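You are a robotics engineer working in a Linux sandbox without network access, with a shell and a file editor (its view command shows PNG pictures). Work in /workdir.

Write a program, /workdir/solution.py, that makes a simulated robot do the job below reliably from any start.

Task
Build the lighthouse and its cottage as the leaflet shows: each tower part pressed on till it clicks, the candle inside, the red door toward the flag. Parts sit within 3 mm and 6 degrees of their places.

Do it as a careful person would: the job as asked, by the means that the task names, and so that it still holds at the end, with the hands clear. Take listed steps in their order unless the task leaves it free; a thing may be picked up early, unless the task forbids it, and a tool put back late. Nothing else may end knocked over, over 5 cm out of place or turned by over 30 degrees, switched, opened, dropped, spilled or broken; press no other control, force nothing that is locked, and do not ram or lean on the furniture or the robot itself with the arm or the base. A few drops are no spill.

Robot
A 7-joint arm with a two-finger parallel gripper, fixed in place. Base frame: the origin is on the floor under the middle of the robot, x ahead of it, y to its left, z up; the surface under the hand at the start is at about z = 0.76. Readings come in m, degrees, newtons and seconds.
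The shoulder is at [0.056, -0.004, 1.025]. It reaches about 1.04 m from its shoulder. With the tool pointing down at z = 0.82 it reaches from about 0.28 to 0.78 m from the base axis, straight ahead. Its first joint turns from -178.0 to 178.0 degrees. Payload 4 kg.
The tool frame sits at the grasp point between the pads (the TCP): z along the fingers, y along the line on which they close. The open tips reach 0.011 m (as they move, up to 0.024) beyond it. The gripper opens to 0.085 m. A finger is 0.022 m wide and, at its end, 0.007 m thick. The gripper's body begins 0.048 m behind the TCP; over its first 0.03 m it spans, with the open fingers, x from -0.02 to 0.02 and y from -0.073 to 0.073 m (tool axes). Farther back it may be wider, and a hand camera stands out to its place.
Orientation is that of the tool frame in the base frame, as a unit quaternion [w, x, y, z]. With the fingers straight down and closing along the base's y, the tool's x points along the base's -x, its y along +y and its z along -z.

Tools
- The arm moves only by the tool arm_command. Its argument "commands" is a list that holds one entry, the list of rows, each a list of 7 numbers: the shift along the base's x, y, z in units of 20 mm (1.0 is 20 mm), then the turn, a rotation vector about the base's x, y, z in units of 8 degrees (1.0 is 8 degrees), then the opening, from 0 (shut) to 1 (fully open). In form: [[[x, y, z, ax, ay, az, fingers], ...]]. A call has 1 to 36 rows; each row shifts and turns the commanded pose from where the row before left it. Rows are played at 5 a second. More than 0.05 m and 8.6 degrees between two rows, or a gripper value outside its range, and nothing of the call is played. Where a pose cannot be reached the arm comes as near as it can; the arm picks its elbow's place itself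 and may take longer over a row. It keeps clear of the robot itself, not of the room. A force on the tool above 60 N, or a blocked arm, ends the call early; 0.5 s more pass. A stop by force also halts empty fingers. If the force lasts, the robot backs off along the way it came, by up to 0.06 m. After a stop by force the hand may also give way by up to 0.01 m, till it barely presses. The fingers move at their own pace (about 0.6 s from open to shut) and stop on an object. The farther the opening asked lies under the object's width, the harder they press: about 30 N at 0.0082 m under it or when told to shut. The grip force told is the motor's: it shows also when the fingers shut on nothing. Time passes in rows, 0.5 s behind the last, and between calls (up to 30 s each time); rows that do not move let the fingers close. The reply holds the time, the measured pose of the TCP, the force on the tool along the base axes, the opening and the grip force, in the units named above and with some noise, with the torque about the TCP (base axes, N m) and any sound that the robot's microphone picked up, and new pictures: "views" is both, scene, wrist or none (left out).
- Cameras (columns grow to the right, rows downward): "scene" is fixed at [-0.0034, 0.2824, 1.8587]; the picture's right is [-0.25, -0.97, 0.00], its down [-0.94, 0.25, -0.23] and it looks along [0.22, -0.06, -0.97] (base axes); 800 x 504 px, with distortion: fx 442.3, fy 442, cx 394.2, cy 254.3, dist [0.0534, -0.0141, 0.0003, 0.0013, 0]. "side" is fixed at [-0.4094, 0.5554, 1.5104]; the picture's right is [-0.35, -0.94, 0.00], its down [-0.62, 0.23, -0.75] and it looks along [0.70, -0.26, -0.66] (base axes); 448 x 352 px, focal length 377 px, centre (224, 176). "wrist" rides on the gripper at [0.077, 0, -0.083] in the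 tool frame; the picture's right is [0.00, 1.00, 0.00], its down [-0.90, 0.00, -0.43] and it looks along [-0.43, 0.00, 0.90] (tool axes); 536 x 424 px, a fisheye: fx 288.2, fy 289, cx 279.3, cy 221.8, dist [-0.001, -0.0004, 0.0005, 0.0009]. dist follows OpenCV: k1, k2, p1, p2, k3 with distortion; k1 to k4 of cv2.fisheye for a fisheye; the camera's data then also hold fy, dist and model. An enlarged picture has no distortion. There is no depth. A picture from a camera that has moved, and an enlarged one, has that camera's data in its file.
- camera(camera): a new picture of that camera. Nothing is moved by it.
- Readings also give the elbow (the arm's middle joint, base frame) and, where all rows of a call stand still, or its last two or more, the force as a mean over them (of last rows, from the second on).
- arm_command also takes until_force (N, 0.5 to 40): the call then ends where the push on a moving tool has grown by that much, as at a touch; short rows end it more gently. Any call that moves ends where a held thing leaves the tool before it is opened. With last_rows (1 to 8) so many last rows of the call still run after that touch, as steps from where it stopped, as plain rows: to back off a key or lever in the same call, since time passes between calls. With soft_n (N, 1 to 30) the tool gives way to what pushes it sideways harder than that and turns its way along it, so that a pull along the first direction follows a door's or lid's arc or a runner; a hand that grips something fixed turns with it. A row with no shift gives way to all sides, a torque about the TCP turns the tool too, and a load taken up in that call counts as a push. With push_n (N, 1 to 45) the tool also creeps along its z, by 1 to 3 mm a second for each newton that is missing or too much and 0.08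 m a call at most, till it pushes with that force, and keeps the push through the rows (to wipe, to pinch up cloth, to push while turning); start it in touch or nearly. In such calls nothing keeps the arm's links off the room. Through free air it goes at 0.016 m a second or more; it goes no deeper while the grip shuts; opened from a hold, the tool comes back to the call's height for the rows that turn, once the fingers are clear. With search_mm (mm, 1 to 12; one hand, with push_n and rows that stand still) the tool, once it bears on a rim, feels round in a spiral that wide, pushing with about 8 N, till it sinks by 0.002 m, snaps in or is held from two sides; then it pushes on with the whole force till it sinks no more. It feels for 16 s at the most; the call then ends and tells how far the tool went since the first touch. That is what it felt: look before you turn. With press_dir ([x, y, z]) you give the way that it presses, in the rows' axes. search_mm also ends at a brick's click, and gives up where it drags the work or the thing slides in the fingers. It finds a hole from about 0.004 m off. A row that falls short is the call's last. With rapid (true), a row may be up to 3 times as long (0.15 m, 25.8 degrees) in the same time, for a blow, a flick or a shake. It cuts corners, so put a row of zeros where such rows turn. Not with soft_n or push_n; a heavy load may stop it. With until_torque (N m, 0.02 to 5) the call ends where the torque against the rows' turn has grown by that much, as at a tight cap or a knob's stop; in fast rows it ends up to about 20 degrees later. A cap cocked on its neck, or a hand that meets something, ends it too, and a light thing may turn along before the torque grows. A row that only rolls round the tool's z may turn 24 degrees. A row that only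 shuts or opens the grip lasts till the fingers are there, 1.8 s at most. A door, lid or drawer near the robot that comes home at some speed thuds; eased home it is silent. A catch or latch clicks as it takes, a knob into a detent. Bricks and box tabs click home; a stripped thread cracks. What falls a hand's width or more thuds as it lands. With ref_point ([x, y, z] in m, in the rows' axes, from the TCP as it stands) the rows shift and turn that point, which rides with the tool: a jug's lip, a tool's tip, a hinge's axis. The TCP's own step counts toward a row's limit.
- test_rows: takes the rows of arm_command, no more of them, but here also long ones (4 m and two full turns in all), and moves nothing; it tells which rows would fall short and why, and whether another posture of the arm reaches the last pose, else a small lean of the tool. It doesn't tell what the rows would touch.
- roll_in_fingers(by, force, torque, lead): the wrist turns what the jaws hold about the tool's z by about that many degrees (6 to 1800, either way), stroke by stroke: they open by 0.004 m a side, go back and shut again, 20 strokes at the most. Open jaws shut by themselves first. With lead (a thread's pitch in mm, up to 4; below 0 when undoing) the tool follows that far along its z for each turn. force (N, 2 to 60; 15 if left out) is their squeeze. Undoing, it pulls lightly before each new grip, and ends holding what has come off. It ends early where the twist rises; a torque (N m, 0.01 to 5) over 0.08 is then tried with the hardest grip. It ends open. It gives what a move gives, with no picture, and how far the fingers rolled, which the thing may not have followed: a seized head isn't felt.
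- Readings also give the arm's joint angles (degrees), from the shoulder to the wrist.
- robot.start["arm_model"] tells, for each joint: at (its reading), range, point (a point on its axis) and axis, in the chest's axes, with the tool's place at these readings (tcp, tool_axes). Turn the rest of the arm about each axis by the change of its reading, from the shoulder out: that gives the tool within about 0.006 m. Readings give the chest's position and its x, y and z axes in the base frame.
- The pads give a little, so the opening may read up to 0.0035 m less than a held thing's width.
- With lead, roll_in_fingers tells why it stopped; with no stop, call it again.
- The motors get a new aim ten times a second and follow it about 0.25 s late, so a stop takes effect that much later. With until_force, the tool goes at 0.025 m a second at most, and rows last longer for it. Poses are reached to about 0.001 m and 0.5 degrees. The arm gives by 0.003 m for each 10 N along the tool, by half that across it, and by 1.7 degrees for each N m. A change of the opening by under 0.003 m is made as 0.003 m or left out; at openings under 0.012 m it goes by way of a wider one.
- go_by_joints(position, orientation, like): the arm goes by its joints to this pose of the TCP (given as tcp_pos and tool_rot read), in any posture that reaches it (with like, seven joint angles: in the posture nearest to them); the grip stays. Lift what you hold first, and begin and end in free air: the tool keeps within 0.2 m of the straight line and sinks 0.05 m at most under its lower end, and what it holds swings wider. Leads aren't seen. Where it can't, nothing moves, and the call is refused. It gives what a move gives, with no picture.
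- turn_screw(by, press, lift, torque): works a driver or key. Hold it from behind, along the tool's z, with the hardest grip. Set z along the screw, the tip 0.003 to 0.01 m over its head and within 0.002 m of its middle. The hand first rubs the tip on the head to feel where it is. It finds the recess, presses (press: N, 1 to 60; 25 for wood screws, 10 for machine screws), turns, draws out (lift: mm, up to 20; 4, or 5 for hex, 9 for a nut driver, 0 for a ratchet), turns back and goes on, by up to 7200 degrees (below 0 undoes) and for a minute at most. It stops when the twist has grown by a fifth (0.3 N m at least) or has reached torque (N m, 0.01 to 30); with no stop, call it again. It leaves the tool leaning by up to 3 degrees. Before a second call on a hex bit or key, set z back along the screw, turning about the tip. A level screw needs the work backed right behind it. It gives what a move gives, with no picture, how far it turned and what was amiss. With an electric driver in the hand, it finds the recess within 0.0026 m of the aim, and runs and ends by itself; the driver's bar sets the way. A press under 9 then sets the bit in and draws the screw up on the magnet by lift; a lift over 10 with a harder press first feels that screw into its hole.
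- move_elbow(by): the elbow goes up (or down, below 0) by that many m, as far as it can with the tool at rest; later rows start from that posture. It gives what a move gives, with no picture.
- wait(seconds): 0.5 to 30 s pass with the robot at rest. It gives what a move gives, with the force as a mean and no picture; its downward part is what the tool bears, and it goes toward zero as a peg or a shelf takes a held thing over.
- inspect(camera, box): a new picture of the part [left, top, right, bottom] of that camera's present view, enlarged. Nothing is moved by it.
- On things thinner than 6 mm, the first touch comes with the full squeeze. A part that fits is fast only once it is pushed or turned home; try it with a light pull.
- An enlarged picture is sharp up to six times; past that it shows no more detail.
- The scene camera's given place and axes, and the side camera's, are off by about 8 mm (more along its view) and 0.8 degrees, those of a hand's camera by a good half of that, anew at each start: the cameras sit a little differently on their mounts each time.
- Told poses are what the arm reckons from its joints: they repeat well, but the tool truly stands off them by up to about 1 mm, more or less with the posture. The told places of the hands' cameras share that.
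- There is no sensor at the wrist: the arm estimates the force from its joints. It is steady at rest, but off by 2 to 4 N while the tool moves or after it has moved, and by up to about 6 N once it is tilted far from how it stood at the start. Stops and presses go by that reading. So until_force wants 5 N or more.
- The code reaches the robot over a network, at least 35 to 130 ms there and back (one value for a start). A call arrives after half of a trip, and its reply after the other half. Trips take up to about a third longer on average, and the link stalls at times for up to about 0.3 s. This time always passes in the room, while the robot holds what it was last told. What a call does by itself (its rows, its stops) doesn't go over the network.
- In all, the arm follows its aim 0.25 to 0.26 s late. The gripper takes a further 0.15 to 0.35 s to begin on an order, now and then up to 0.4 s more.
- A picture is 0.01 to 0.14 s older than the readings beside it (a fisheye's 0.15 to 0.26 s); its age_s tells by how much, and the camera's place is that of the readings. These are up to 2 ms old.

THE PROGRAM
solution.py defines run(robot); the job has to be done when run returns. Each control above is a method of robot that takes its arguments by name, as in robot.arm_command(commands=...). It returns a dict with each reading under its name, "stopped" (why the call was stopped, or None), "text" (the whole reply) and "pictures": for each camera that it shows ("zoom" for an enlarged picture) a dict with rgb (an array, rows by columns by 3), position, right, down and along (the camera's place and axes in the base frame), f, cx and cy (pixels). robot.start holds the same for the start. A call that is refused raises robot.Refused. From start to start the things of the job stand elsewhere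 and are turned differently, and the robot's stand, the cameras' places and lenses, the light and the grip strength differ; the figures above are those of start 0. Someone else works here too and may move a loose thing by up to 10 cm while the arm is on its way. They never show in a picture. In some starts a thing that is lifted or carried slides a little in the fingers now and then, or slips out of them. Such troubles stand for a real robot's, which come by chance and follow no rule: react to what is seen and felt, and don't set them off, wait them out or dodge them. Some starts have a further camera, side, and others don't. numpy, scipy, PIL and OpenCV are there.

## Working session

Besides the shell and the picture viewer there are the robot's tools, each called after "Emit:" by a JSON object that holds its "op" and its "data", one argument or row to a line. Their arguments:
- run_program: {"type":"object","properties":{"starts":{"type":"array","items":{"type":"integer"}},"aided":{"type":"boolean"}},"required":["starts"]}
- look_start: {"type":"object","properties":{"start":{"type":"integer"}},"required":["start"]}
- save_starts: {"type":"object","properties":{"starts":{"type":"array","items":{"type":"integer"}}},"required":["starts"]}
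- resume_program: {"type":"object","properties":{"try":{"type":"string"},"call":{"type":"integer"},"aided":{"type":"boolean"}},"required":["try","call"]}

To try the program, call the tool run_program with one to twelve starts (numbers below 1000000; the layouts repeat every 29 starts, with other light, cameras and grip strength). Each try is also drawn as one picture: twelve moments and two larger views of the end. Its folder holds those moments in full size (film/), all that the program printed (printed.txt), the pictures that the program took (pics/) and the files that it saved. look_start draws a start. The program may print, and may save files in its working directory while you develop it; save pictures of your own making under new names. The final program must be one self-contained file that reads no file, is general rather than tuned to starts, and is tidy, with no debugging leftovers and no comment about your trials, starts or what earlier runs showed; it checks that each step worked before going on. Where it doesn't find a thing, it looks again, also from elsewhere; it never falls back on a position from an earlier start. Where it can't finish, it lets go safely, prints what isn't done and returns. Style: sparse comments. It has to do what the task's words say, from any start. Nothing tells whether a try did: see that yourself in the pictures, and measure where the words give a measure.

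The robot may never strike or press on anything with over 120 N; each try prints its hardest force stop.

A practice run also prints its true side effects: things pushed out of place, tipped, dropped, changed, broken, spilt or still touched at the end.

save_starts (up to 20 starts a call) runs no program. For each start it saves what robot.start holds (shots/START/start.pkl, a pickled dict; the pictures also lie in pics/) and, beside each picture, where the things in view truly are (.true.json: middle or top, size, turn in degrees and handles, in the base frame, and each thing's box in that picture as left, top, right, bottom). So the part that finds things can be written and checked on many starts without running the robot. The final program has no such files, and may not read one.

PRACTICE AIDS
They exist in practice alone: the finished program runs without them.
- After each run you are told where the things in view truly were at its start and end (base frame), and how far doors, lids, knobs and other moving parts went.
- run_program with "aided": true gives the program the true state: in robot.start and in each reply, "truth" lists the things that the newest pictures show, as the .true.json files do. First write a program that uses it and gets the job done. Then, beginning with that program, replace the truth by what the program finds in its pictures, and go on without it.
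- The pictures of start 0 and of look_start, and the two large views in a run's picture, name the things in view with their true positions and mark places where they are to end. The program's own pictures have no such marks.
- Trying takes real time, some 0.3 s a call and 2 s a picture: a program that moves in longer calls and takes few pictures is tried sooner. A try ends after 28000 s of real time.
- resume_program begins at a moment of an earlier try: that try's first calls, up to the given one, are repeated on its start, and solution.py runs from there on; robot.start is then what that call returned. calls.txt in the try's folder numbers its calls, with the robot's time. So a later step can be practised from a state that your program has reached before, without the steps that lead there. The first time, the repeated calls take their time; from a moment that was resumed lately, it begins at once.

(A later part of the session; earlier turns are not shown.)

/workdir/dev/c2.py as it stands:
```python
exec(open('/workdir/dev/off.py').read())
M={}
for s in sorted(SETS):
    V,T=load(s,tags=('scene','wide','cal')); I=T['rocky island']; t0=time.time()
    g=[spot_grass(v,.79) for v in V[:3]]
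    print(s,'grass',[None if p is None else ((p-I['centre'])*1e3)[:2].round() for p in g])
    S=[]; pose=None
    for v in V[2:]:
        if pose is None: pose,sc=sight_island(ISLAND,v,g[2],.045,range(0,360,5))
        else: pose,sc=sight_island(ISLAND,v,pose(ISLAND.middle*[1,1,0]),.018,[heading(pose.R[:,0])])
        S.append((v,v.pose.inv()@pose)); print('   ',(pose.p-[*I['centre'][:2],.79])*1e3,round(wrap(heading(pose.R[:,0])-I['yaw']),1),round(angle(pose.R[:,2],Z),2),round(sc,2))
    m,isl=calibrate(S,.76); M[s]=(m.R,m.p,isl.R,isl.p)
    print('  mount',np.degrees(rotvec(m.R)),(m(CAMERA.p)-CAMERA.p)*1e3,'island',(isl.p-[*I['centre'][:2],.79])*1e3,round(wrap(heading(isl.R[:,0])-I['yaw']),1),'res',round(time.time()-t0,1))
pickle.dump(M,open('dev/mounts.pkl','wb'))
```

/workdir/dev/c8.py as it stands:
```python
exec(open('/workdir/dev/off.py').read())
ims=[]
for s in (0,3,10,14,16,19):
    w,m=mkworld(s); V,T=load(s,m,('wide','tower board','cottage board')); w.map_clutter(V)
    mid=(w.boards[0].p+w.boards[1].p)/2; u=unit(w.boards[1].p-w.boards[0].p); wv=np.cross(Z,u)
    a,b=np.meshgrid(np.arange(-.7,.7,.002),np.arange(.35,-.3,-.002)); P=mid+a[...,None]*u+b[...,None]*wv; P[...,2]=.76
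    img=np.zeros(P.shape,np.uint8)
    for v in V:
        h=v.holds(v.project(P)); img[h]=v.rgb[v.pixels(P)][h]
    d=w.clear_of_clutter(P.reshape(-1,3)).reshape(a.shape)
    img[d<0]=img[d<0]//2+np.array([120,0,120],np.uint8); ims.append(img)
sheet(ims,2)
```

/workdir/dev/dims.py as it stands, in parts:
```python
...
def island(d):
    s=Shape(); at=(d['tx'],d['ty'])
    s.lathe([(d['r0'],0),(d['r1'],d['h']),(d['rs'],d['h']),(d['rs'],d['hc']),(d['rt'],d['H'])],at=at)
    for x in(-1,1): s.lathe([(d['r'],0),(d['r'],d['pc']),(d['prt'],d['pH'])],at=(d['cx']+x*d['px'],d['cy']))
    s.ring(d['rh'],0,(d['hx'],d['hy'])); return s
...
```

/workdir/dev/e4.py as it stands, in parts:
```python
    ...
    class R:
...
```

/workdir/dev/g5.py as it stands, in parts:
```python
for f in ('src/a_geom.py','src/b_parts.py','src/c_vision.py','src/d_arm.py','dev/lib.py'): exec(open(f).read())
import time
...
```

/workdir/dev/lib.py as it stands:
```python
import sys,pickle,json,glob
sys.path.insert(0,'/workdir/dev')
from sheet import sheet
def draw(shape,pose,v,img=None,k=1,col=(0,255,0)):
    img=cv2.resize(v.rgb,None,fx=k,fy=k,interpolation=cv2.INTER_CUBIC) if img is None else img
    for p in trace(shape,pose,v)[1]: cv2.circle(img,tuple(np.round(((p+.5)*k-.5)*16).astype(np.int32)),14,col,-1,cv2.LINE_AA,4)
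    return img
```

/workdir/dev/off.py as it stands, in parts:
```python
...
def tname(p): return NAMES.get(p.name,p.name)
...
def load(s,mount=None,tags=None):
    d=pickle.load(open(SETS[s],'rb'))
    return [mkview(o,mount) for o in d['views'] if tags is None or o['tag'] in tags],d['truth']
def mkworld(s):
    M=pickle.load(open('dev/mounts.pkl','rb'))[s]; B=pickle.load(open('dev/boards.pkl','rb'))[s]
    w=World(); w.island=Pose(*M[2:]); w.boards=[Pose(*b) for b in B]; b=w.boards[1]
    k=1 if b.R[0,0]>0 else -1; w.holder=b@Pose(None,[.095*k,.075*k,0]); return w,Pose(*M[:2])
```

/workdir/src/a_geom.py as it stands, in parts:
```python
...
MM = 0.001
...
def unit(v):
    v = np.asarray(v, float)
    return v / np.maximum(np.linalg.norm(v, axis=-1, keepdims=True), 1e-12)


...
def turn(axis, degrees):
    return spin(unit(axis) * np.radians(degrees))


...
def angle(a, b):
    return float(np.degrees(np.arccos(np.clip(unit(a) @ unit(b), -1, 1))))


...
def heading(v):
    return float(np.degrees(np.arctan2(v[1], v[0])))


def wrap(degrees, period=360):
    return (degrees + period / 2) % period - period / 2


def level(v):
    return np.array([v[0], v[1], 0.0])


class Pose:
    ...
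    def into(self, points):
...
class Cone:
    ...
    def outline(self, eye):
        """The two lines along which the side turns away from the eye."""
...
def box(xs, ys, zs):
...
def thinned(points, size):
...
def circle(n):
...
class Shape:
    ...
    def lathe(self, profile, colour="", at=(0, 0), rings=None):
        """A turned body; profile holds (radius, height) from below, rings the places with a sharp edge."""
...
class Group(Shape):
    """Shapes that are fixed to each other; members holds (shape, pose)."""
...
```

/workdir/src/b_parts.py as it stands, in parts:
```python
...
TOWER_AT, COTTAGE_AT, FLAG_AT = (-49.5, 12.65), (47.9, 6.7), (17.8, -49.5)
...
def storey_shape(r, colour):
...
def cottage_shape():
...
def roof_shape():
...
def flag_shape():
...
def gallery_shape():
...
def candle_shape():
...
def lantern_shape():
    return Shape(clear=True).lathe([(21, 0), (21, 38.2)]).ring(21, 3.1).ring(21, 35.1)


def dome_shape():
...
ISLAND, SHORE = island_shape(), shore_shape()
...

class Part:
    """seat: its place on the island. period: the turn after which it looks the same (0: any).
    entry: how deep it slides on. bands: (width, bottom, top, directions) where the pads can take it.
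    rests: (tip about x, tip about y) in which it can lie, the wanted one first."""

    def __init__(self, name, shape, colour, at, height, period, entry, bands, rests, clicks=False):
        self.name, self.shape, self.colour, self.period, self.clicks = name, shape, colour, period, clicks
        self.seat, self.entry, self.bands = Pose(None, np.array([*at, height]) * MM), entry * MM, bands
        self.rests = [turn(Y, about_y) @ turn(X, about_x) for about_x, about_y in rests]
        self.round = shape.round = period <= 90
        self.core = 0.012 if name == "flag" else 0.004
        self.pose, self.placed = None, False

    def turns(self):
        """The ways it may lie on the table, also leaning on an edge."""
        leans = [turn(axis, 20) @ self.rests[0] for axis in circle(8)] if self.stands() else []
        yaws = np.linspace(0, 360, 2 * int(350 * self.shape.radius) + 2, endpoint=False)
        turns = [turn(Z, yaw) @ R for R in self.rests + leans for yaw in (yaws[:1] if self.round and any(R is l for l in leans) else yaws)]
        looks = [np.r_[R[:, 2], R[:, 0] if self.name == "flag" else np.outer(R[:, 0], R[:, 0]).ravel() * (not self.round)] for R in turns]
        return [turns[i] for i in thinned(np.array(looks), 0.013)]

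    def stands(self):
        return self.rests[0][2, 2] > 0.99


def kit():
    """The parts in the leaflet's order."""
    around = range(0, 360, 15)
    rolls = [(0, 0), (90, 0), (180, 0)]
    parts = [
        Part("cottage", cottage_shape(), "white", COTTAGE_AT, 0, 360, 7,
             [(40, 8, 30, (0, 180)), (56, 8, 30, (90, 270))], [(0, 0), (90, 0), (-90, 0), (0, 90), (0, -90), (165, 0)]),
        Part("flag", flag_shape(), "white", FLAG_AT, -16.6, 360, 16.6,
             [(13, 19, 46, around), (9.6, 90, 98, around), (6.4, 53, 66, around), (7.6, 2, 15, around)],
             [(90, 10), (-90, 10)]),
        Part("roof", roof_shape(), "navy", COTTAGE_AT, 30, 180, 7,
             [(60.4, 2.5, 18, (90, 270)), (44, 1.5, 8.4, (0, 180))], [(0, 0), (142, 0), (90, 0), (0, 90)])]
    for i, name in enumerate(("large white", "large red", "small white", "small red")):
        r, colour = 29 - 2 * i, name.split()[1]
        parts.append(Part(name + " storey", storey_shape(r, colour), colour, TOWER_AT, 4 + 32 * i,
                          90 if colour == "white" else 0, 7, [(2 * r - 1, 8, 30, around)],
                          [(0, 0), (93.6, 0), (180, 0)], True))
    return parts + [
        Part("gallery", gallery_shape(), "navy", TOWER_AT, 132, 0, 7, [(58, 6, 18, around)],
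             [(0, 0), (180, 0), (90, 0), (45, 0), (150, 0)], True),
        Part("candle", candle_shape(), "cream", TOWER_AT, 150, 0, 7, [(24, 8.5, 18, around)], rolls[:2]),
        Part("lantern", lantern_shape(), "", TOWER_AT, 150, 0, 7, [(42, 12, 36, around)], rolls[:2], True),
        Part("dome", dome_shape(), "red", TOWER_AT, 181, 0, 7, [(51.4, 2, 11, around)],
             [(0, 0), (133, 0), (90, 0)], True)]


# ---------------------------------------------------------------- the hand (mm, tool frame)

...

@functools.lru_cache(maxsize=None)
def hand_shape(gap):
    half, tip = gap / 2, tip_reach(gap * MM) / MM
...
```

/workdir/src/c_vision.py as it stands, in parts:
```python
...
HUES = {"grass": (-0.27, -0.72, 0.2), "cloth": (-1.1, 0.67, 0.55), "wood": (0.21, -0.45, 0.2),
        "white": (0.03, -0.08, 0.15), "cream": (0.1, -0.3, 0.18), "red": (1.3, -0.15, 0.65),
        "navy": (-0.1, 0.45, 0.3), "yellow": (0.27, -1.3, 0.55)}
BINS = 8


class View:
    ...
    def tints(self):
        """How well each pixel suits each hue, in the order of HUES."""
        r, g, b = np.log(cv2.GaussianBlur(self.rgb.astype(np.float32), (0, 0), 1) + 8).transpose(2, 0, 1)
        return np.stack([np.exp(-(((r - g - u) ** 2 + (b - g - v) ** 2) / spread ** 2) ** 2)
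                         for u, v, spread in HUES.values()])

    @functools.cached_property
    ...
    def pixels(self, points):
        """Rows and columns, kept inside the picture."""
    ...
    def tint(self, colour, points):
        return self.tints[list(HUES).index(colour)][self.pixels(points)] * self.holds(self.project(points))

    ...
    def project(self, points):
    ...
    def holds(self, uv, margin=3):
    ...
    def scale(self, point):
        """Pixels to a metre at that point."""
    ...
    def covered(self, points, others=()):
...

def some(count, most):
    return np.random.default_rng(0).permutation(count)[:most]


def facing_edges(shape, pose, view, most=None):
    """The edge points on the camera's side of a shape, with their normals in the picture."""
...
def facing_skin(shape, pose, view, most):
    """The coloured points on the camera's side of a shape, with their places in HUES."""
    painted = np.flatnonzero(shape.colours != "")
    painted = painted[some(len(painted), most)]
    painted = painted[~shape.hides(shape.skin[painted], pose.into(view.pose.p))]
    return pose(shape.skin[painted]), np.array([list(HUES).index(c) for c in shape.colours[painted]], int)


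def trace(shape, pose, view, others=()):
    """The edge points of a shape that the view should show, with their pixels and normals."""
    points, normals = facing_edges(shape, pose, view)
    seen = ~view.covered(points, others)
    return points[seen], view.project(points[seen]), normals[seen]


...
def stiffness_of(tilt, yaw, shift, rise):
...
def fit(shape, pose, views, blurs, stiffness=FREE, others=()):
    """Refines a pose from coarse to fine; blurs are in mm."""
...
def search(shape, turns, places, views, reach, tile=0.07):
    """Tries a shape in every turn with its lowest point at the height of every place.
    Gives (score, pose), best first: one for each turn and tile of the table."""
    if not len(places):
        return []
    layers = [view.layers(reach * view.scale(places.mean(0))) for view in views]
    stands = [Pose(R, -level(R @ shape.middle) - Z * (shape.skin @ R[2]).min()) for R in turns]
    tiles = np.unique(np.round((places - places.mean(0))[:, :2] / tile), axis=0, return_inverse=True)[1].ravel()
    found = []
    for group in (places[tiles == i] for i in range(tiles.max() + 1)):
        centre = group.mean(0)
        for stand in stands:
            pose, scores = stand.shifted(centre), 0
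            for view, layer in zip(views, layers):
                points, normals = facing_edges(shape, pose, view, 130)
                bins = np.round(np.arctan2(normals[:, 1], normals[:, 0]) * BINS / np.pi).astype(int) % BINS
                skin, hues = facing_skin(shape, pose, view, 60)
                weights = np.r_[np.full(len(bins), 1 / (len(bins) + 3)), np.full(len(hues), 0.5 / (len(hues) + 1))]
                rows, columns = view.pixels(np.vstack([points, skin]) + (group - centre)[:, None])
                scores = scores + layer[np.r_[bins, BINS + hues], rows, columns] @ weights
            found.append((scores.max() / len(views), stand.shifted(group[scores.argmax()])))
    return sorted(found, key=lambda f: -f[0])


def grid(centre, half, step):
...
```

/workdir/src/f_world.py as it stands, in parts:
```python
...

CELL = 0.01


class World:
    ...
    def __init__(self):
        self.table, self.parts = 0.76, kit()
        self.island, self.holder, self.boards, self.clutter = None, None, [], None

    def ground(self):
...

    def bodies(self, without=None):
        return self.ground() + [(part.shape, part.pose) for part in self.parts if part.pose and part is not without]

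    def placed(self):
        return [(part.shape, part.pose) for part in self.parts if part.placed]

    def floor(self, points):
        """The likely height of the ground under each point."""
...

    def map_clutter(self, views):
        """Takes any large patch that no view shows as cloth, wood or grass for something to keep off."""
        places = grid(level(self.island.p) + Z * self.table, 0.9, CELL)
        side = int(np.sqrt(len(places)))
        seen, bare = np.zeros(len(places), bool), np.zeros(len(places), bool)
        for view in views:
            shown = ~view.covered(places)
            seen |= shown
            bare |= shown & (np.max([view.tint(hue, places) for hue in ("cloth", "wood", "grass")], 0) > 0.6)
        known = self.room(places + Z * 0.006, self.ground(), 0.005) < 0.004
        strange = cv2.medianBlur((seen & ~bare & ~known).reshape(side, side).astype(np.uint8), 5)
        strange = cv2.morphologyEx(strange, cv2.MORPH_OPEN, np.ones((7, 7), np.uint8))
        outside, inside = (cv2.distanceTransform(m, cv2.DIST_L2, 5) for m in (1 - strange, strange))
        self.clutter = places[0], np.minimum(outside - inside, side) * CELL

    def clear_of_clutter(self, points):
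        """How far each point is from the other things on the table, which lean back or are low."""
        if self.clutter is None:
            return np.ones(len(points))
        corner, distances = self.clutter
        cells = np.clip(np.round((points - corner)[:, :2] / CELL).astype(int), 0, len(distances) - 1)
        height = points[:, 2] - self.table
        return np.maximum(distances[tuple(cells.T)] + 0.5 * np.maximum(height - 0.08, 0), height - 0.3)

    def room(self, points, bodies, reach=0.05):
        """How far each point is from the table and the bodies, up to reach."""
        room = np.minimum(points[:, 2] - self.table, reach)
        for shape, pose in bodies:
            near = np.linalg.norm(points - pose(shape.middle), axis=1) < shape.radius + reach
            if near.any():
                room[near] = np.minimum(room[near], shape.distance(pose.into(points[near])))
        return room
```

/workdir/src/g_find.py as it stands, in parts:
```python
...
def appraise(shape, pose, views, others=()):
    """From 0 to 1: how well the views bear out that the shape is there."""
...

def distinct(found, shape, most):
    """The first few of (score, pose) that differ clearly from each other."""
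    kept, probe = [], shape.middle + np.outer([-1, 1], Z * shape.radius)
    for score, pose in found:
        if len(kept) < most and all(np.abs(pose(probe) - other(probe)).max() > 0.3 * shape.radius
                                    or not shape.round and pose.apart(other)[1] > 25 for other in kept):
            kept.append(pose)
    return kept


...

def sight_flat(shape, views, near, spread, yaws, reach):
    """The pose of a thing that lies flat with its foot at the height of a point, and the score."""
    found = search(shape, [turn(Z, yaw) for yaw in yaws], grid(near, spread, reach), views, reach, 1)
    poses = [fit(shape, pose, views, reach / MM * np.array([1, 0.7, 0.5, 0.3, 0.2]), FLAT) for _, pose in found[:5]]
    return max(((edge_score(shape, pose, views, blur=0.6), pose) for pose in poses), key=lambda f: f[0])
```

View /workdir/pics/a.png

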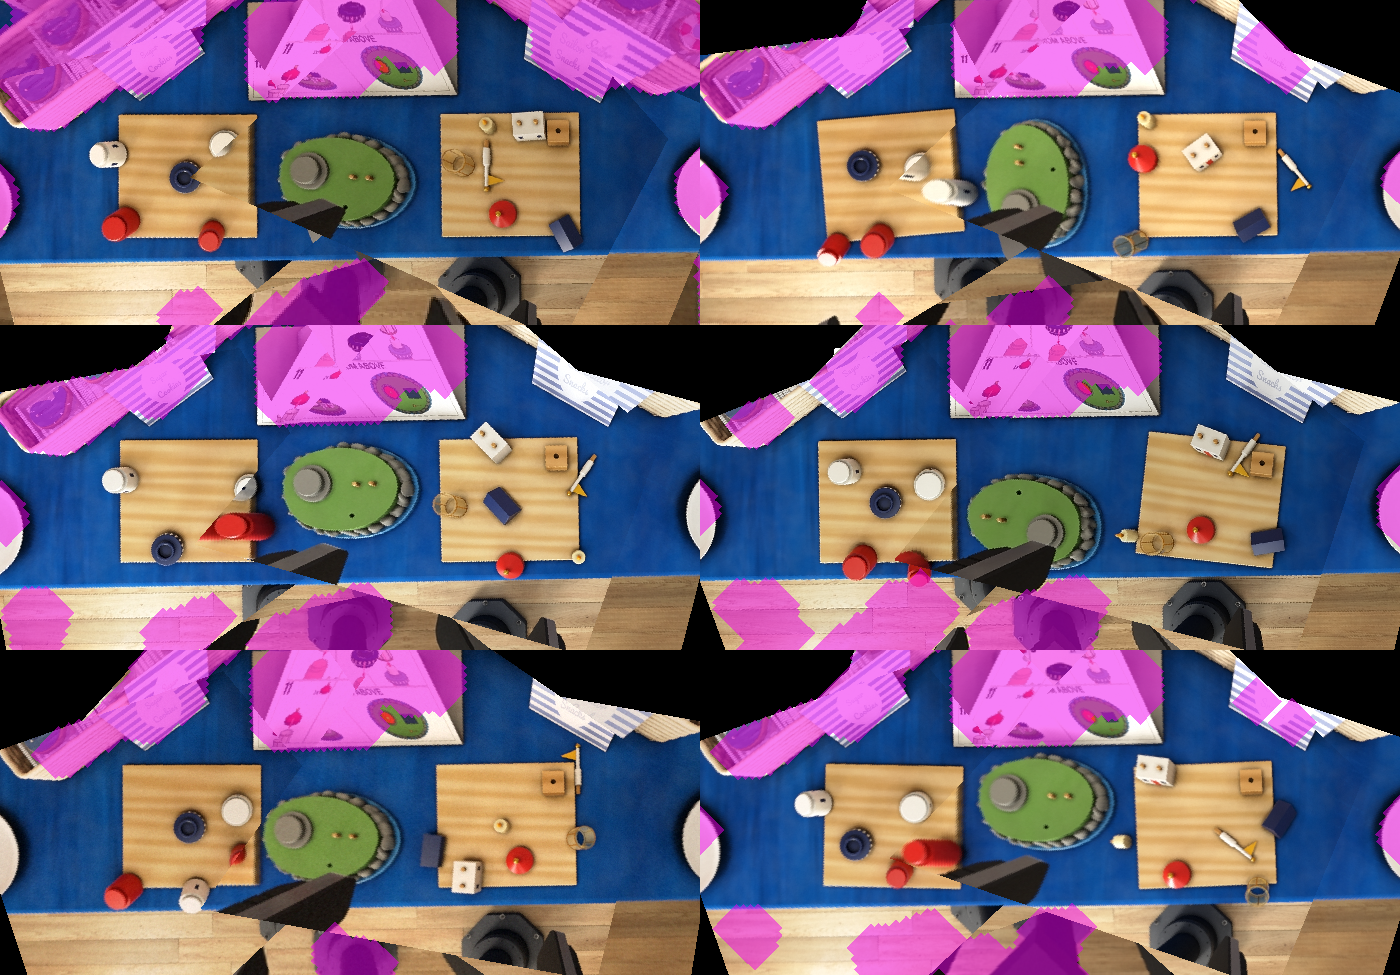

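```bash
cd /workdir && python3 - <<'EOF'
p='src/f_world.py'
s=open(p).read()
a=s.index('    def map_clutter'); b=s.index('    def clear_of_clutter')
s=s[:a]+'''    def map_clutter(self, views):
        """Takes any large patch that no view shows as cloth, wood or grass for something to keep off."""
        places = grid(level(self.island.p) + Z * self.table, 0.9, CELL)
        bare = self.room(places + Z * 0.006, self.ground(), 0.005) < 0.004
        for view in views:
            bare |= ~view.covered(places) & (np.max([view.tint(h, places) for h in ("cloth", "wood", "grass")], 0) > 0.6)
        if len(self.boards) == 2:
            back = unit(np.cross(Z, self.boards[0].p - self.boards[1].p))
            bare |= (places - self.boards[0].p) @ back * np.sign(back @ self.boards[0].p) < -0.06
        side = int(np.sqrt(len(places)))
        strange = cv2.medianBlur((~bare).reshape(side, side).astype(np.uint8), 3)
        large = cv2.morphologyEx(strange, cv2.MORPH_OPEN, np.ones((7, 7), np.uint8))
        strange &= cv2.dilate(large, np.ones((7, 7), np.uint8))
        outside, inside = (cv2.distanceTransform(m, cv2.DIST_L2, 5) for m in (1 - strange, strange))
        self.clutter = places[0], np.minimum(outside - inside, side) * CELL

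'''+s[b:]
s=s.replace('''    def bodies(self, without=None):
        return self.ground() + [(part.shape, part.pose) for part in self.parts if part.pose and part is not without]

    def placed(self):
        return [(part.shape, part.pose) for part in self.parts if part.placed]
''','''    def things(self, without=None):
        return [(part.shape, part.pose) for part in self.parts if part.pose and part is not without]

    def bodies(self, without=None):
        return self.ground() + self.things(without)

    def assembly(self):
        """The island with the parts that are in place."""
        return Group([(ISLAND, Pose())] + [(part.shape, part.seat) for part in self.parts if part.placed])

    def move_island(self, pose):
        self.island = Pose(turn(Z, heading(pose.R[:, 0])), pose.p)
        for part in self.parts:
            if part.placed:
                part.pose = self.island @ part.seat
''')
open(p,'w').write(s)

p='src/c_vision.py'
s=open(p).read()
s=s.replace('''"navy": (-0.1, 0.45, 0.3), "yellow": (0.27, -1.3, 0.55)}
''','''"navy": (-0.1, 0.45, 0.3), "yellow": (0.27, -1.3, 0.55)}
COLOURS = [*HUES, "clear"]
''').replace('''in the order of HUES."""''','''in the order of COLOURS."""''').replace("suits each hue","suits each colour").replace('''        return np.stack([np.exp(-(((r - g - u) ** 2 + (b - g - v) ** 2) / spread ** 2) ** 2)
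                         for u, v, spread in HUES.values()])
''','''        tints = {hue: np.exp(-(((r - g - u) ** 2 + (b - g - v) ** 2) / spread ** 2) ** 2)
                 for hue, (u, v, spread) in HUES.items()}
        return np.stack([*tints.values(), 1 - np.max([tints[hue] for hue in ("white", "red", "navy")], 0)])
''').replace("list(HUES).index","COLOURS.index").replace("their places in HUES","their places in COLOURS")
s=s.replace('''def trace(''','''def in_sight(shape, pose, view, others=()):
    """The share of a shape's near side that the view shows."""
    points = facing_edges(shape, pose, view, 200)[0]
    return float(np.mean(~view.covered(points, others))) if len(points) else 0.0


def trace(''')
open(p,'w').write(s)

p='src/b_parts.py'
s=open(p).read()
s=s.replace('''.lathe([(21, 0), (21, 38.2)])''','''.lathe([(21, 0), (21, 38.2)], "clear")''')
a=s.index('class Part:'); b=s.index('# ---------------------------------------------------------------- the hand')
s=s[:a]+'''class Part:
    """One piece of the kit.

    seat: its pose on the island; entry: how far it slides on; period: the turn after which it looks the same.
    bands: (width, bottom, top, directions) where the pads can take it.
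    rests: (tip about x, tip about y) in which it can lie, the usual one first. marks: points of its dark patches.
    """

    def __init__(self, name, shape, colour, at, height, entry, bands, rests, period=0, marks=None, clicks=False):
        self.name, self.shape, self.colour, self.bands = name, shape, colour, bands
        self.seat, self.entry = Pose(None, np.array([*at, height]) * MM), entry * MM
        self.rests = [turn(Y, about_y) @ turn(X, about_x) for about_x, about_y in rests]
        self.period, self.marks, self.clicks = period, marks, clicks
        self.round, self.stands = period <= 90, rests[0] == (0, 0)
        self.pose, self.placed = None, False

    def look(self, R):
        """Numbers that are the same for turns that give the same outline."""
        across = np.outer(R[:, 0], R[:, 0]).ravel() if self.stands else R[:, 0]
        return np.r_[R[:, 2], across * (not self.round)]

    def turns(self, thorough):
        """The ways in which it may lie on the table, also leaning on an edge."""
        rests = self.rests if thorough or not self.stands else self.rests[:1]
        yaws = [turn(Z, yaw) for yaw in np.linspace(0, 360, 2 * int(350 * self.shape.radius) + 2, endpoint=False)]
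        turns = [yaw @ rest for rest in rests for yaw in yaws]
        if self.stands and (thorough or self.round):
            turns += [turn(axis, 20) @ yaw for axis in circle(8) for yaw in yaws]
        return [turns[i] for i in thinned(np.array([self.look(R) for R in turns]), 0.013)]


def kit():
    """The parts in the leaflet's order."""
    around = range(0, 360, 15)
    door = box([-3, 0, 3], [-20.1], [5, 9, 13]) * MM
    parts = [
        Part("cottage", cottage_shape(), "white", COTTAGE_AT, 0, 9.5, [(40, 0, 30, (0, 180)), (56, 0, 30, (90, 270))],
             [(0, 0), (90, 0), (0, 90), (165, 0)], 360, door),
        Part("flag", flag_shape(), "white", FLAG_AT, -16.6, 16.6,
             [(13, 17, 47, around), (6.4, 52, 66, around), (9.6, 89, 99, around), (7.6, 1, 16, around)],
             [(90, 10), (-90, 10)], 360),
        Part("roof", roof_shape(), "navy", COTTAGE_AT, 30, 7, [(60.4, 0, 20, (90, 270)), (44, 0, 8.4, (0, 180))],
             [(0, 0), (142, 0), (90, 0), (0, 90)], 180)]
    for i, name in enumerate(("large white storey", "large red storey", "small white storey", "small red storey")):
        r, colour = 29 - 2 * i, name.split()[1]
        pane = box([r - 0.9], [-2, 0, 2], [14, 16.5, 19]) * MM
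        windows = np.vstack([pane @ turn(Z, yaw) for yaw in range(0, 360, 90)]) if colour == "white" else None
        parts.append(Part(name, storey_shape(r, colour), colour, TOWER_AT, 4 + 32 * i, 7, [(2 * r - 2, 6, 32, around)],
                          [(0, 0), (93.6, 0), (180, 0)], 90 if colour == "white" else 0, windows, True))
    return parts + [
        Part("gallery", gallery_shape(), "navy", TOWER_AT, 132, 7, [(58, 9, 18, around)],
             [(0, 0), (180, 0), (90, 0), (45, 0), (150, 0)], clicks=True),
        Part("candle", candle_shape(), "cream", TOWER_AT, 150, 7, [(24, 0, 18, around)], [(0, 0), (90, 0)]),
        Part("lantern", lantern_shape(), "clear", TOWER_AT, 150, 7, [(42, 8, 38, around)], [(0, 0), (90, 0)], clicks=True),
        Part("dome", dome_shape(), "red", TOWER_AT, 181, 7, [(51.4, 0, 11, around)],
             [(0, 0), (133, 0), (90, 0)], clicks=True)]


'''+s[b:]
open(p,'w').write(s)

p='src/g_find.py'
s=open(p).read()
a=s.index('def distinct'); b=s.index('def sight_flat')
s=s[:a]+s[b:]+'''

def credit(part, pose, views, world):
    """The appraisal of a loose part, lowered where it would hang in the air or lie in an unusual way."""
    others = world.things(part)
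    hover = abs(world.room(pose(part.shape.skin), world.ground() + others).min())
    usual = not part.stands or angle(pose.R[:, 2], Z) < 35
    return appraise(part.shape, pose, views, others) * np.exp(-(hover / 0.012) ** 4) * (1 if usual else 0.9)


def sightings_of(part, views, centre, half, world, thorough=True):
    """The likely poses of a part round a point, as (score, pose), best first."""
    shape, others = part.shape, world.things(part)
    places = grid(centre, half, 3 * MM)
    places[:, 2] = world.floor(places)
    shown = np.array([view.holds(view.project(places)) for view in views])
    likely = shown.any(0) & (world.clear_of_clutter(places) > -0.02) & (world.room(places + Z * 0.012, others) > 0)
    around = places[:, None] + np.array([Z * 0.01, Z * 0.025, *(circle(6) * (0.004 if part.stands else 0.012) + Z * 0.005)])
    for view, held in zip(views, shown):
        likely &= (view.tint(part.colour, around).max(1) > 0.5) | ~held
    starts = []
    for _, pose in search(shape, part.turns(thorough), places[likely], views, 3 * MM):
        if len(starts) < 10 and all(np.linalg.norm(pose(shape.middle) - other(shape.middle)) > 0.012
                                    or np.abs(part.look(pose.R) - part.look(other.R)).max() > 0.3 for other in starts):
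            starts.append(pose)
    last = max(0.3, 0.6 / views[0].scale(centre) / MM)
    poses = [fit(shape, pose, views, np.geomspace(3, last, 9), others=others) for pose in starts]
    return sorted(((credit(part, pose, views, world), pose) for pose in poses), key=lambda f: -f[0])


def take_stock(parts, scenes, world):
    """Gives a pose to those of the parts that show in any (views, centre, half)."""
    for thorough in (False, True):
        offers = [(score, part, pose) for part in parts if not part.pose for scene in scenes
                  for score, pose in sightings_of(part, *scene, world, thorough)]
        for score, part, pose in sorted(offers, key=lambda offer: -offer[0]):
            inside = world.room(pose(part.shape.skin), world.things(part)) < -2 * MM
            if not part.pose and score > (0.22 if thorough else 0.36) and inside.mean() < 0.03 and all(
                    np.linalg.norm(pose(part.shape.middle) - at(shape.middle)) > 0.014 for shape, at in world.things(part)):
                part.pose = pose
                part.score = score


def still_there(part, views, world):
    """Refits a part where the views show it; tells False if they show that it is gone."""
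    others = world.things(part)
    views = [view for view in views if in_sight(part.shape, part.pose, view, others) > 0.7]
    if not views:
        return True
    pose = fit(part.shape, part.pose, views, (1.5, 1, 0.7, 0.5), stiffness_of(2, 3, 3, 1.5), others)
    if appraise(part.shape, pose, views, others) < 0.2:
        return False
    if not part.placed:
        part.pose = pose
    return True


def face_marks(part, pose, views, others=()):
    """Turns a pose about its axis till the part's dark patches lie where the views show them.
    Also tells how clearly that turn beats the others."""
    turns = [turn(Z, yaw) for yaw in (np.arange(0, 90, 1.5) if part.round else (0, 180))]
    marks = np.vstack([part.marks @ R.T for R in turns])
    wall = np.vstack([marks * [1, 1, 0] + Z * 0.026])
    votes = np.zeros(len(marks))
    for view in views:
        eye, green = pose.into(view.pose.p), view.rgb[..., 1].astype(float)
        facing = (unit(eye - marks) * unit(marks * ([1, 1, 0] if part.round else [0, 1, 0]))).sum(1)
        seen = (facing > 0.2) & ~view.covered(pose(marks), others)
        dark = 1 - green[view.pixels(pose(marks))] / (green[view.pixels(pose(wall))] + 1)
        votes += seen * facing * (np.clip(dark, 0, 0.6) - 0.3)
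    votes = votes.reshape(len(turns), -1).sum(1)
    return pose @ Pose(turns[votes.argmax()]), float(votes.max() - votes.min())
'''
open(p,'w').write(s)
EOF
cat > dev/c7.py <<'EOF'
exec(open('/workdir/dev/off.py').read())
def err(p,pose,t): return '(e%.0f t%.0f)'%(1e3*np.linalg.norm(pose(p.shape.middle)-t['centre']),angle(pose.R[:,2],Z)-t['tilt'])
for s in [int(a) for a in sys.argv[1:]]:
    w,m=mkworld(s); V,T=load(s,m); t0=time.time(); w.map_clutter([v for v in V if v.tag in('wide','tower board','cottage board')])
    take_stock(w.parts,[([v for v in V if v.tag==n],b.p,.23) for n,b in zip(('tower board','cottage board'),w.boards)],w)
    print('==',s,round(time.time()-t0),' '.join(p.name[:7]+(' %.2f'%p.score+err(p,p.pose,T[tname(p)]) if p.pose else ' MISSING') for p in w.parts))
    for p in w.parts:
        vs=[v for v in V if v.tag==tname(p)][:2]; t=T[tname(p)]
        if not vs or not p.pose: continue
        t0=time.time(); F=sightings_of(p,vs,p.pose(p.shape.middle),.021,w); ex=''
        if p.marks is not None:
            q,c=face_marks(p,F[0][1],vs); ex='yaw %.0f clear %.1f'%(wrap(heading(q.R[:,0])-t['yaw'],p.period),c)
        bad=[f for f in F if np.abs(p.look(f[1].R)-p.look(F[0][1].R)).max()>.1]
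        print('    ',p.name,'T%d'%t['tilt'],'%.2f'%F[0][0],err(p,F[0][1],t),bad and '%.2f'%bad[0][0]+err(p,bad[0][1],t),ex,round(time.time()-t0,1),flush=True)
EOF
export OMP_NUM_THREADS=1 OPENBLAS_NUM_THREADS=1; (python3 dev/c7.py 0 19 6 10 11 > /tmp/a.txt 2>&1 &  python3 dev/c7.py 3 14 9 13 16 > /tmp/b.txt 2>&1; wait); cat /tmp/a.txt /tmp/b.txt
```

```text
== 0 51 cottage 0.52(e3 t2) flag 0.45(e2 t0) roof 0.49(e1 t1) large w 0.57(e2 t0) large r 0.57(e2 t0) small w 0.51(e1 t1) small r 0.54(e2 t1) gallery 0.45(e0 t3) candle 0.53(e3 t1) lantern 0.43(e5 t2) dome 0.65(e1 t0)
     cottage T0 0.49 (e2 t1) 0.42(e6 t180) yaw 0 clear 0.6 2.0
     flag T90 0.52 (e1 t-0) 0.37(e28 t-0)  1.4
     large white storey T0 0.54 (e1 t0) 0.19(e6 t168) yaw -2 clear 4.3 1.3
     small white storey T18 0.54 (e2 t-0) 0.21(e9 t137) yaw 2 clear 5.5 1.2
     candle T0 0.49 (e2 t0) 0.14(e8 t114)  0.9
     lantern T0 0.61 (e1 t0) 0.19(e3 t94)  1.2
== 19 93 cottage 0.50(e2 t2) flag 0.48(e1 t-0) roof 0.35(e3 t4) large w 0.54(e2 t1) large r 0.49(e1 t1) small w 0.48(e1 t1) small r 0.49(e2 t1) gallery 0.45(e2 t3) candle 0.34(e10 t-83) lantern 0.26(e207 t-16) dome 0.53(e1 t1)
     flag T90 0.54 (e1 t0) 0.32(e28 t-0)  1.4
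     small white storey T16 0.55 (e0 t0) 0.19(e9 t141) yaw -2 clear 5.4 1.1
     candle T91 0.35 (e0 t-1) 0.27(e15 t-1)  0.9
Traceback (most recent call last):
  File "/workdir/dev/c7.py", line 14, in <module>
    print('    ',p.name,'T%d'%t['tilt'],'%.2f'%F[0][0],err(p,F[0][1],t),bad and '%.2f'%bad[0][0]+err(p,bad[0][1],t),ex,round(time.time()-t0,1),flush=True)
                                               ~^^^
IndexError: list index out of range
== 3 72 cottage 0.44(e1 t1) flag 0.54(e1 t1) roof 0.45(e1 t1) large w 0.47(e2 t0) large r 0.51(e1 t1) small w 0.56(e1 t1) small r 0.43(e1 t0) gallery 0.41(e2 t2) candle 0.51(e2 t1) lantern 0.28(e313 t-13) dome 0.63(e1 t1)
     cottage T0 0.52 (e1 t0) 0.42(e7 t180) yaw -0 clear 1.5 1.7
     flag T90 0.56 (e1 t-0) 0.39(e28 t0)  1.3
     small white storey T16 0.59 (e0 t-0) 0.23(e8 t150) yaw 1 clear 4.0 1.1
Traceback (most recent call last):
  File "/workdir/dev/c7.py", line 14, in <module>
    print('    ',p.name,'T%d'%t['tilt'],'%.2f'%F[0][0],err(p,F[0][1],t),bad and '%.2f'%bad[0][0]+err(p,bad[0][1],t),ex,round(time.time()-t0,1),flush=True)
                                               ~^^^
IndexError: list index out of range
```

```bash
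cd /workdir && python3 - <<'EOF'
p='src/c_vision.py'
s=open(p).read()
s=s.replace('''COLOURS = [*HUES, "clear"]
''','').replace('''in the order of COLOURS."""''','''in the order of HUES."""''').replace('''        tints = {hue: np.exp(-(((r - g - u) ** 2 + (b - g - v) ** 2) / spread ** 2) ** 2)
                 for hue, (u, v, spread) in HUES.items()}
        return np.stack([*tints.values(), 1 - np.max([tints[hue] for hue in ("white", "red", "navy")], 0)])
''','''        return np.stack([np.exp(-(((r - g - u) ** 2 + (b - g - v) ** 2) / spread ** 2) ** 2)
                         for u, v, spread in HUES.values()])
''').replace("COLOURS.index","list(HUES).index").replace("their places in COLOURS","their places in HUES")
open(p,'w').write(s)
p='src/b_parts.py'
s=open(p).read()
s=s.replace('''(21, 38.2)], "clear")''','''(21, 38.2)])''').replace('lantern_shape(), "clear"','lantern_shape(), ""')
open(p,'w').write(s)
p='src/g_find.py'
s=open(p).read()
s=s.replace("    for view, held in zip(views, shown):\n","    for view, held in zip(views, shown) if part.colour else ():\n")
s=s.replace("* np.exp(-(hover / 0.012) ** 4) *","* (0.5 + 0.5 * np.exp(-(hover / 0.006) ** 4)) *")
s=s.replace('''    for thorough in (False, True):
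        offers = [(score, part, pose) for part in parts if not part.pose for scene in scenes
''','''    for clear, thorough in itertools.product((False, True), repeat=2):
        offers = [(score, part, pose) for part in parts if not part.pose and part.shape.clear == clear for scene in scenes
''')
open(p,'w').write(s)
EOF
export OMP_NUM_THREADS=1 OPENBLAS_NUM_THREADS=1; python3 -m cProfile -s tottime dev/c7.py 19 2>&1 | head -40 | cut -c1-260
```

```text
== 19 86 cottage 0.50(e2 t2) flag 0.48(e1 t-0) roof 0.33(e3 t4) large w 0.54(e2 t1) large r 0.49(e1 t1) small w 0.48(e1 t1) small r 0.49(e2 t1) gallery 0.43(e2 t3) candle 0.34(e10 t-83) lantern 0.41(e508 t-2) dome 0.53(e1 t1)
     flag T90 0.54 (e1 t0) 0.31(e28 t-0)  1.6
     small white storey T16 0.55 (e0 t0) 0.15(e3 t81) yaw -2 clear 5.4 1.3
     candle T91 0.35 (e0 t-1) 0.27(e15 t-1)  1.1
         42263899 function calls (42247674 primitive calls) in 90.669 seconds

   Ordered by: internal time

   ncalls  tottime  percall  cumtime  percall filename:lineno(function)
   381272   14.296    0.000   18.201    0.000 a_geom.py:103(hides)
       30   11.072    0.369   72.138    2.405 c_vision.py:209(search)
   186623    9.770    0.000   14.416    0.000 c_vision.py:61(project)
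  1129522    5.404    0.000    5.404    0.000 {method 'reduce' of 'numpy.ufunc' objects}
   355744    5.049    0.000    5.130    0.000 a_geom.py:69(into)
   735305    4.596    0.000    4.596    0.000 _methods.py:98(_clip)
   146091    3.778    0.000    7.401    0.000 a_geom.py:140(hides)
   167724    3.184    0.000    3.480    0.000 a_geom.py:116(outline)
   951159    2.346    0.000    4.737    0.000 _linalg.py:2623(norm)
   276715    2.120    0.000    8.253    0.000 a_geom.py:158(along)
   164110    1.979    0.000    3.224    0.000 c_vision.py:104(some)
    55066    1.711    0.000   12.209    0.000 c_vision.py:119(facing_skin)
   381863    1.352    0.000    1.602    0.000 shape_base.py:380(stack)
    59962    1.252    0.000   31.759    0.001 c_vision.py:108(facing_edges)
   128932    1.174    0.000    1.611    0.000 _index_tricks_impl.py:344(__getitem__)
   276715    1.144    0.000    1.971    0.000 _shape_base_impl.py:1211(tile)
   342098    0.959    0.000    2.856    0.000 a_geom.py:17(unit)
   164111    0.936    0.000    1.083    0.000 _ufunc_config.py:472(inner)
    59962    0.848    0.000   14.732    0.000 a_geom.py:235(edges)
   139059    0.740    0.000   26.409    0.000 a_geom.py:241(hides)
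   283489    0.701    0.000    0.873    0.000 numeric.py:910(outer)
     5440    0.570    0.000    2.198    0.000 c_vision.py:95(edges_near)
  1433346    0.567    0.000    0.567    0.000 {built-in method numpy.array}
   138828    0.531    0.000    0.531    0.000 {method 'astype' of 'numpy.ndarray' objects}
   175237    0.505    0.000    1.135    0.000 shape_base.py:220(vstack)
   129069    0.489    0.000    0.514    0.000 a_geom.py:66(__call__)
    55139    0.441    0.000   17.413    0.000 c_vision.py:50(pixels)
    10880    0.425    0.000    0.425    0.000 {remap}
   437683    0.412    0.000    4.984    0.000 fromnumeric.py:2241(clip)
   593759    0.395    0.000    0.395    0.000 {method 'dot' of 'numpy.ndarray' objects}
   163566    0.372    0.000    2.521    0.000 c_vision.py:113(<genexpr>)
```

```bash
cd /workdir && python3 - <<'EOF'
p='src/c_vision.py'
s=open(p).read()
s=s.replace("-level(R @ shape.middle) - Z","-level(R[:, 2] * shape.middle[2]) - Z").replace('''    """Tries a shape in every turn with its lowest point at the height of every place.''','''    """Tries a shape in every turn with the middle of its axis over every place and its lowest point as high.''')
s=s.replace('''        centre = group.mean(0)
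        for stand in stands:''','''        centre = group.mean(0)
        for stand in stands if len(group) > 4 else ():''')
s=s.replace('''def some(count, most):''','''@functools.lru_cache(maxsize=None)
def some(count, most):''')
open(p,'w').write(s)
p='src/g_find.py'
s=open(p).read()
s=s.replace('''    around = places[:, None] + np.array([Z * 0.01, Z * 0.025, *(circle(6) * (0.004 if part.stands else 0.012) + Z * 0.005)])
''','''    around = places[:, None] + np.vstack([Z * 0, circle(6) * 3.5 * MM]) + Z * (0.01 if part.stands else 0.003)
''').replace("(view.tint(part.colour, around).max(1) > 0.5)","(view.tint(part.colour, around).mean(1) > 0.35)")
s=s.replace("(world.clear_of_clutter(places) > -0.02)","world.open_table(places)")
open(p,'w').write(s)
p='src/f_world.py'
s=open(p).read()
a=s.index('    def map_clutter'); b=s.index('    def room')
s=s[:a]+'''    def map_table(self, views):
        """Finds the cloth's extent, and the large patches that show no cloth, wood or grass: the other things."""
        places = grid(level(self.island.p) + Z * self.table, CELL * (CELLS // 2 + 0.1), CELL)
        cloth, wood, grass = (np.max([view.tint(hue, places) * ~view.covered(places) for view in views], 0) > 0.6
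                              for hue in ("cloth", "wood", "grass"))
        bare = cloth | wood | grass | (self.room(places + Z * 0.006, self.ground(), 0.005) < 0.004)
        cloth, strange = (cv2.medianBlur(m.reshape(CELLS, CELLS).astype(np.uint8), 3) for m in (cloth, ~bare))
        self.top = cv2.fillConvexPoly(0 * cloth, cv2.convexHull(cv2.findNonZero(cloth)), 1)
        middle = places[self.top.ravel() > 0].mean(0)
        in_front = (places - middle) @ unit(level(middle)) < 0
        strange &= self.top | ~in_front.reshape(CELLS, CELLS)
        strange &= cv2.dilate(cv2.morphologyEx(strange, cv2.MORPH_OPEN, np.ones((7, 7))), np.ones((7, 7)))
        outside, inside = (cv2.distanceTransform(m, cv2.DIST_L2, 5) for m in (1 - strange, strange))
        self.corner, self.clutter = places[0], np.minimum(outside - inside, CELLS) * CELL

    def cells(self, points):
        return tuple(np.clip(np.round((points - self.corner)[:, :2] / CELL).astype(int), 0, CELLS - 1).T)

    def clear_of_clutter(self, points):
        """How far each point is from the other things on the table, which are low or lean back."""
        height = points[:, 2] - self.table
        return np.maximum(self.clutter[self.cells(points)] + 0.5 * np.maximum(height - 0.08, 0), height - 0.3)

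    def open_table(self, points):
        near_top = cv2.dilate(self.top, np.ones((3, 3)))
        return (near_top[self.cells(points)] > 0) & (self.clutter[self.cells(points)] > -0.025)

'''+s[b:]
s=s.replace("CELL = 0.01\n","CELL, CELLS = 0.01, 181\n").replace('''        self.island, self.holder, self.boards, self.clutter = None, None, [], None
''','''        self.island, self.holder, self.boards = None, None, []
        self.corner, self.top, self.clutter = np.zeros(3), np.ones((CELLS, CELLS), np.uint8), np.ones((CELLS, CELLS))
''')
open(p,'w').write(s)
EOF
sed -i 's/map_clutter/map_table/' dev/c7.py dev/c8.py; sed -i 's/pose(ISLAND.middle\*\[1,1,0\])/pose.p/' dev/c2.py
sed -i 's/img\[d<0\]=/img[~w.open_table(P.reshape(-1,3)).reshape(a.shape)]\/\/=3; img[d<0]=/' dev/c8.py; python3 dev/c8.py
export OMP_NUM_THREADS=1 OPENBLAS_NUM_THREADS=1; (python3 dev/c7.py 0 19 6 10 11 > /tmp/a.txt 2>&1 &  python3 dev/c7.py 3 14 9 13 16 > /tmp/b.txt 2>&1; wait); cat /tmp/a.txt /tmp/b.txt
```

```text
== 0 28 cottage 0.52(e3 t2) flag 0.45(e2 t0) roof 0.49(e1 t1) large w 0.57(e2 t0) large r 0.57(e2 t0) small w 0.51(e1 t1) small r 0.54(e2 t1) gallery 0.45(e0 t3) candle 0.53(e3 t1) lantern 0.41(e5 t2) dome 0.65(e1 t0)
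     cottage T0 0.49 (e2 t1) 0.40(e6 t180) yaw 0 clear 0.6 1.7
     flag T90 0.52 (e1 t-0) 0.37(e28 t-0)  1.2
     large white storey T0 0.54 (e1 t0) 0.17(e6 t168) yaw -2 clear 4.3 1.2
     small white storey T18 0.54 (e2 t-0) 0.14(e9 t137) yaw 2 clear 5.5 1.1
     candle T0 0.49 (e2 t0) 0.14(e10 t108)  0.9
     lantern T0 0.61 (e1 t0) 0.18(e3 t94)  1.1
== 19 35 cottage 0.50(e2 t2) flag 0.48(e1 t-0) roof 0.33(e3 t4) large w 0.54(e2 t1) large r 0.49(e1 t1) small w 0.48(e1 t1) small r 0.49(e2 t1) gallery 0.43(e2 t3) candle 0.34(e10 t-83) lantern 0.41(e508 t-2) dome 0.53(e1 t1)
     flag T90 0.54 (e1 t0) 0.39(e28 t-1)  1.2
     small white storey T16 0.55 (e0 t0) 0.15(e3 t81) yaw -2 clear 5.4 1.1
     candle T91 0.35 (e0 t-1) 0.27(e15 t-1)  0.9
Traceback (most recent call last):
  File "/workdir/dev/c7.py", line 14, in <module>
    print('    ',p.name,'T%d'%t['tilt'],'%.2f'%F[0][0],err(p,F[0][1],t),bad and '%.2f'%bad[0][0]+err(p,bad[0][1],t),ex,round(time.time()-t0,1),flush=True)
                                               ~^^^
IndexError: list index out of range
== 3 27 cottage 0.44(e1 t1) flag 0.54(e1 t1) roof 0.45(e1 t1) large w 0.47(e2 t0) large r 0.51(e1 t1) small w 0.56(e1 t1) small r 0.43(e1 t0) gallery 0.40(e2 t2) candle 0.52(e2 t1) lantern 0.48(e1 t5) dome 0.63(e1 t1)
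     cottage T0 0.52 (e1 t0) 0.40(e7 t180) yaw -0 clear 1.5 1.7
     flag T90 0.56 (e1 t-0) 0.38(e28 t0)  1.3
     small white storey T16 0.59 (e0 t-0) 0.20(e8 t150) yaw 1 clear 4.0 1.1
     lantern T15 0.64 (e1 t-0) 0.35(e12 t14)  1.1
== 14 26 cottage 0.54(e2 t1) flag 0.52(e3 t-1) roof 0.47(e2 t1) large w 0.55(e3 t1) large r 0.54(e1 t0) small w 0.62(e2 t1) small r 0.51(e2 t0) gallery 0.49(e1 t2) candle 0.46(e2 t-1) lantern 0.53(e1 t2) dome 0.65(e2 t0)
     flag T90 0.52 (e2 t0) 0.31(e29 t0)  1.1
     small red storey T23 0.60 (e1 t-0) 0.15(e8 t60)  1.0
     candle T27 0.52 (e2 t0) 0.20(e9 t75)  0.8
     lantern T0 0.62 (e1 t0) 0.17(e3 t92)  1.1
== 9 31 cottage 0.52(e2 t1) flag 0.51(e3 t0) roof 0.41(e3 t1) large w 0.61(e3 t0) large r 0.53(e2 t0) small w 0.55(e2 t1) small r 0.50(e2 t1) gallery 0.44(e2 t2) candle 0.34(e2 t4) lantern 0.54(e4 t3) dome 0.63(e2 t0)
     cottage T0 0.56 (e1 t0) 0.46(e7 t180) yaw 0 clear 0.6 1.7
     flag T90 0.51 (e1 t0) 0.38(e27 t0)  1.2
     large white storey T17 0.61 (e1 t-0) 0.19(e4 t-12) yaw 0 clear 4.3 1.2
     candle T0 0.46 (e2 t0) 0.17(e7 t105)  0.8
     lantern T0 0.62 (e1 t0) 0.26(e12 t30)  1.1
== 13 27 cottage 0.56(e1 t3) flag 0.50(e1 t-1) roof 0.42(e1 t1) large w 0.52(e3 t-1) large r 0.46(e2 t1) small w 0.63(e3 t1) small r 0.48(e3 t1) gallery 0.44(e2 t3) candle 0.57(e2 t3) lantern 0.50(e2 t2) dome 0.63(e0 t0)
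     cottage T0 0.59 (e1 t0) 0.46(e6 t180) yaw 0 clear 1.1 1.7
     flag T90 0.56 (e1 t0) 0.39(e28 t0)  1.1
     large white storey T10 0.47 (e2 t0) 0.13(e8 t163) yaw 1 clear 3.9 1.1
     lantern T0 0.63 (e1 t0) 0.28(e11 t30)  1.0
== 16 37 cottage 0.35(e2 t2) flag 0.44(e1 t-0) roof 0.37(e2 t0) large w 0.42(e3 t1) large r 0.44(e2 t2) small w 0.40(e2 t-1) small r 0.48(e4 t1) gallery 0.37(e1 t1) candle 0.42(e0 t14) lantern 0.46(e2 t8) dome 0.64(e1 t0)
     flag T90 0.42 (e2 t0) 0.29(e26 t0)  1.2
     roof T15 0.48 (e2 t4) 0.30(e4 t105)  1.4
     large red storey T14 0.54 (e2 t0) 0.19(e7 t157)  1.1
     lantern T25 0.57 (e1 t0) 0.18(e12 t-11)  1.1
```

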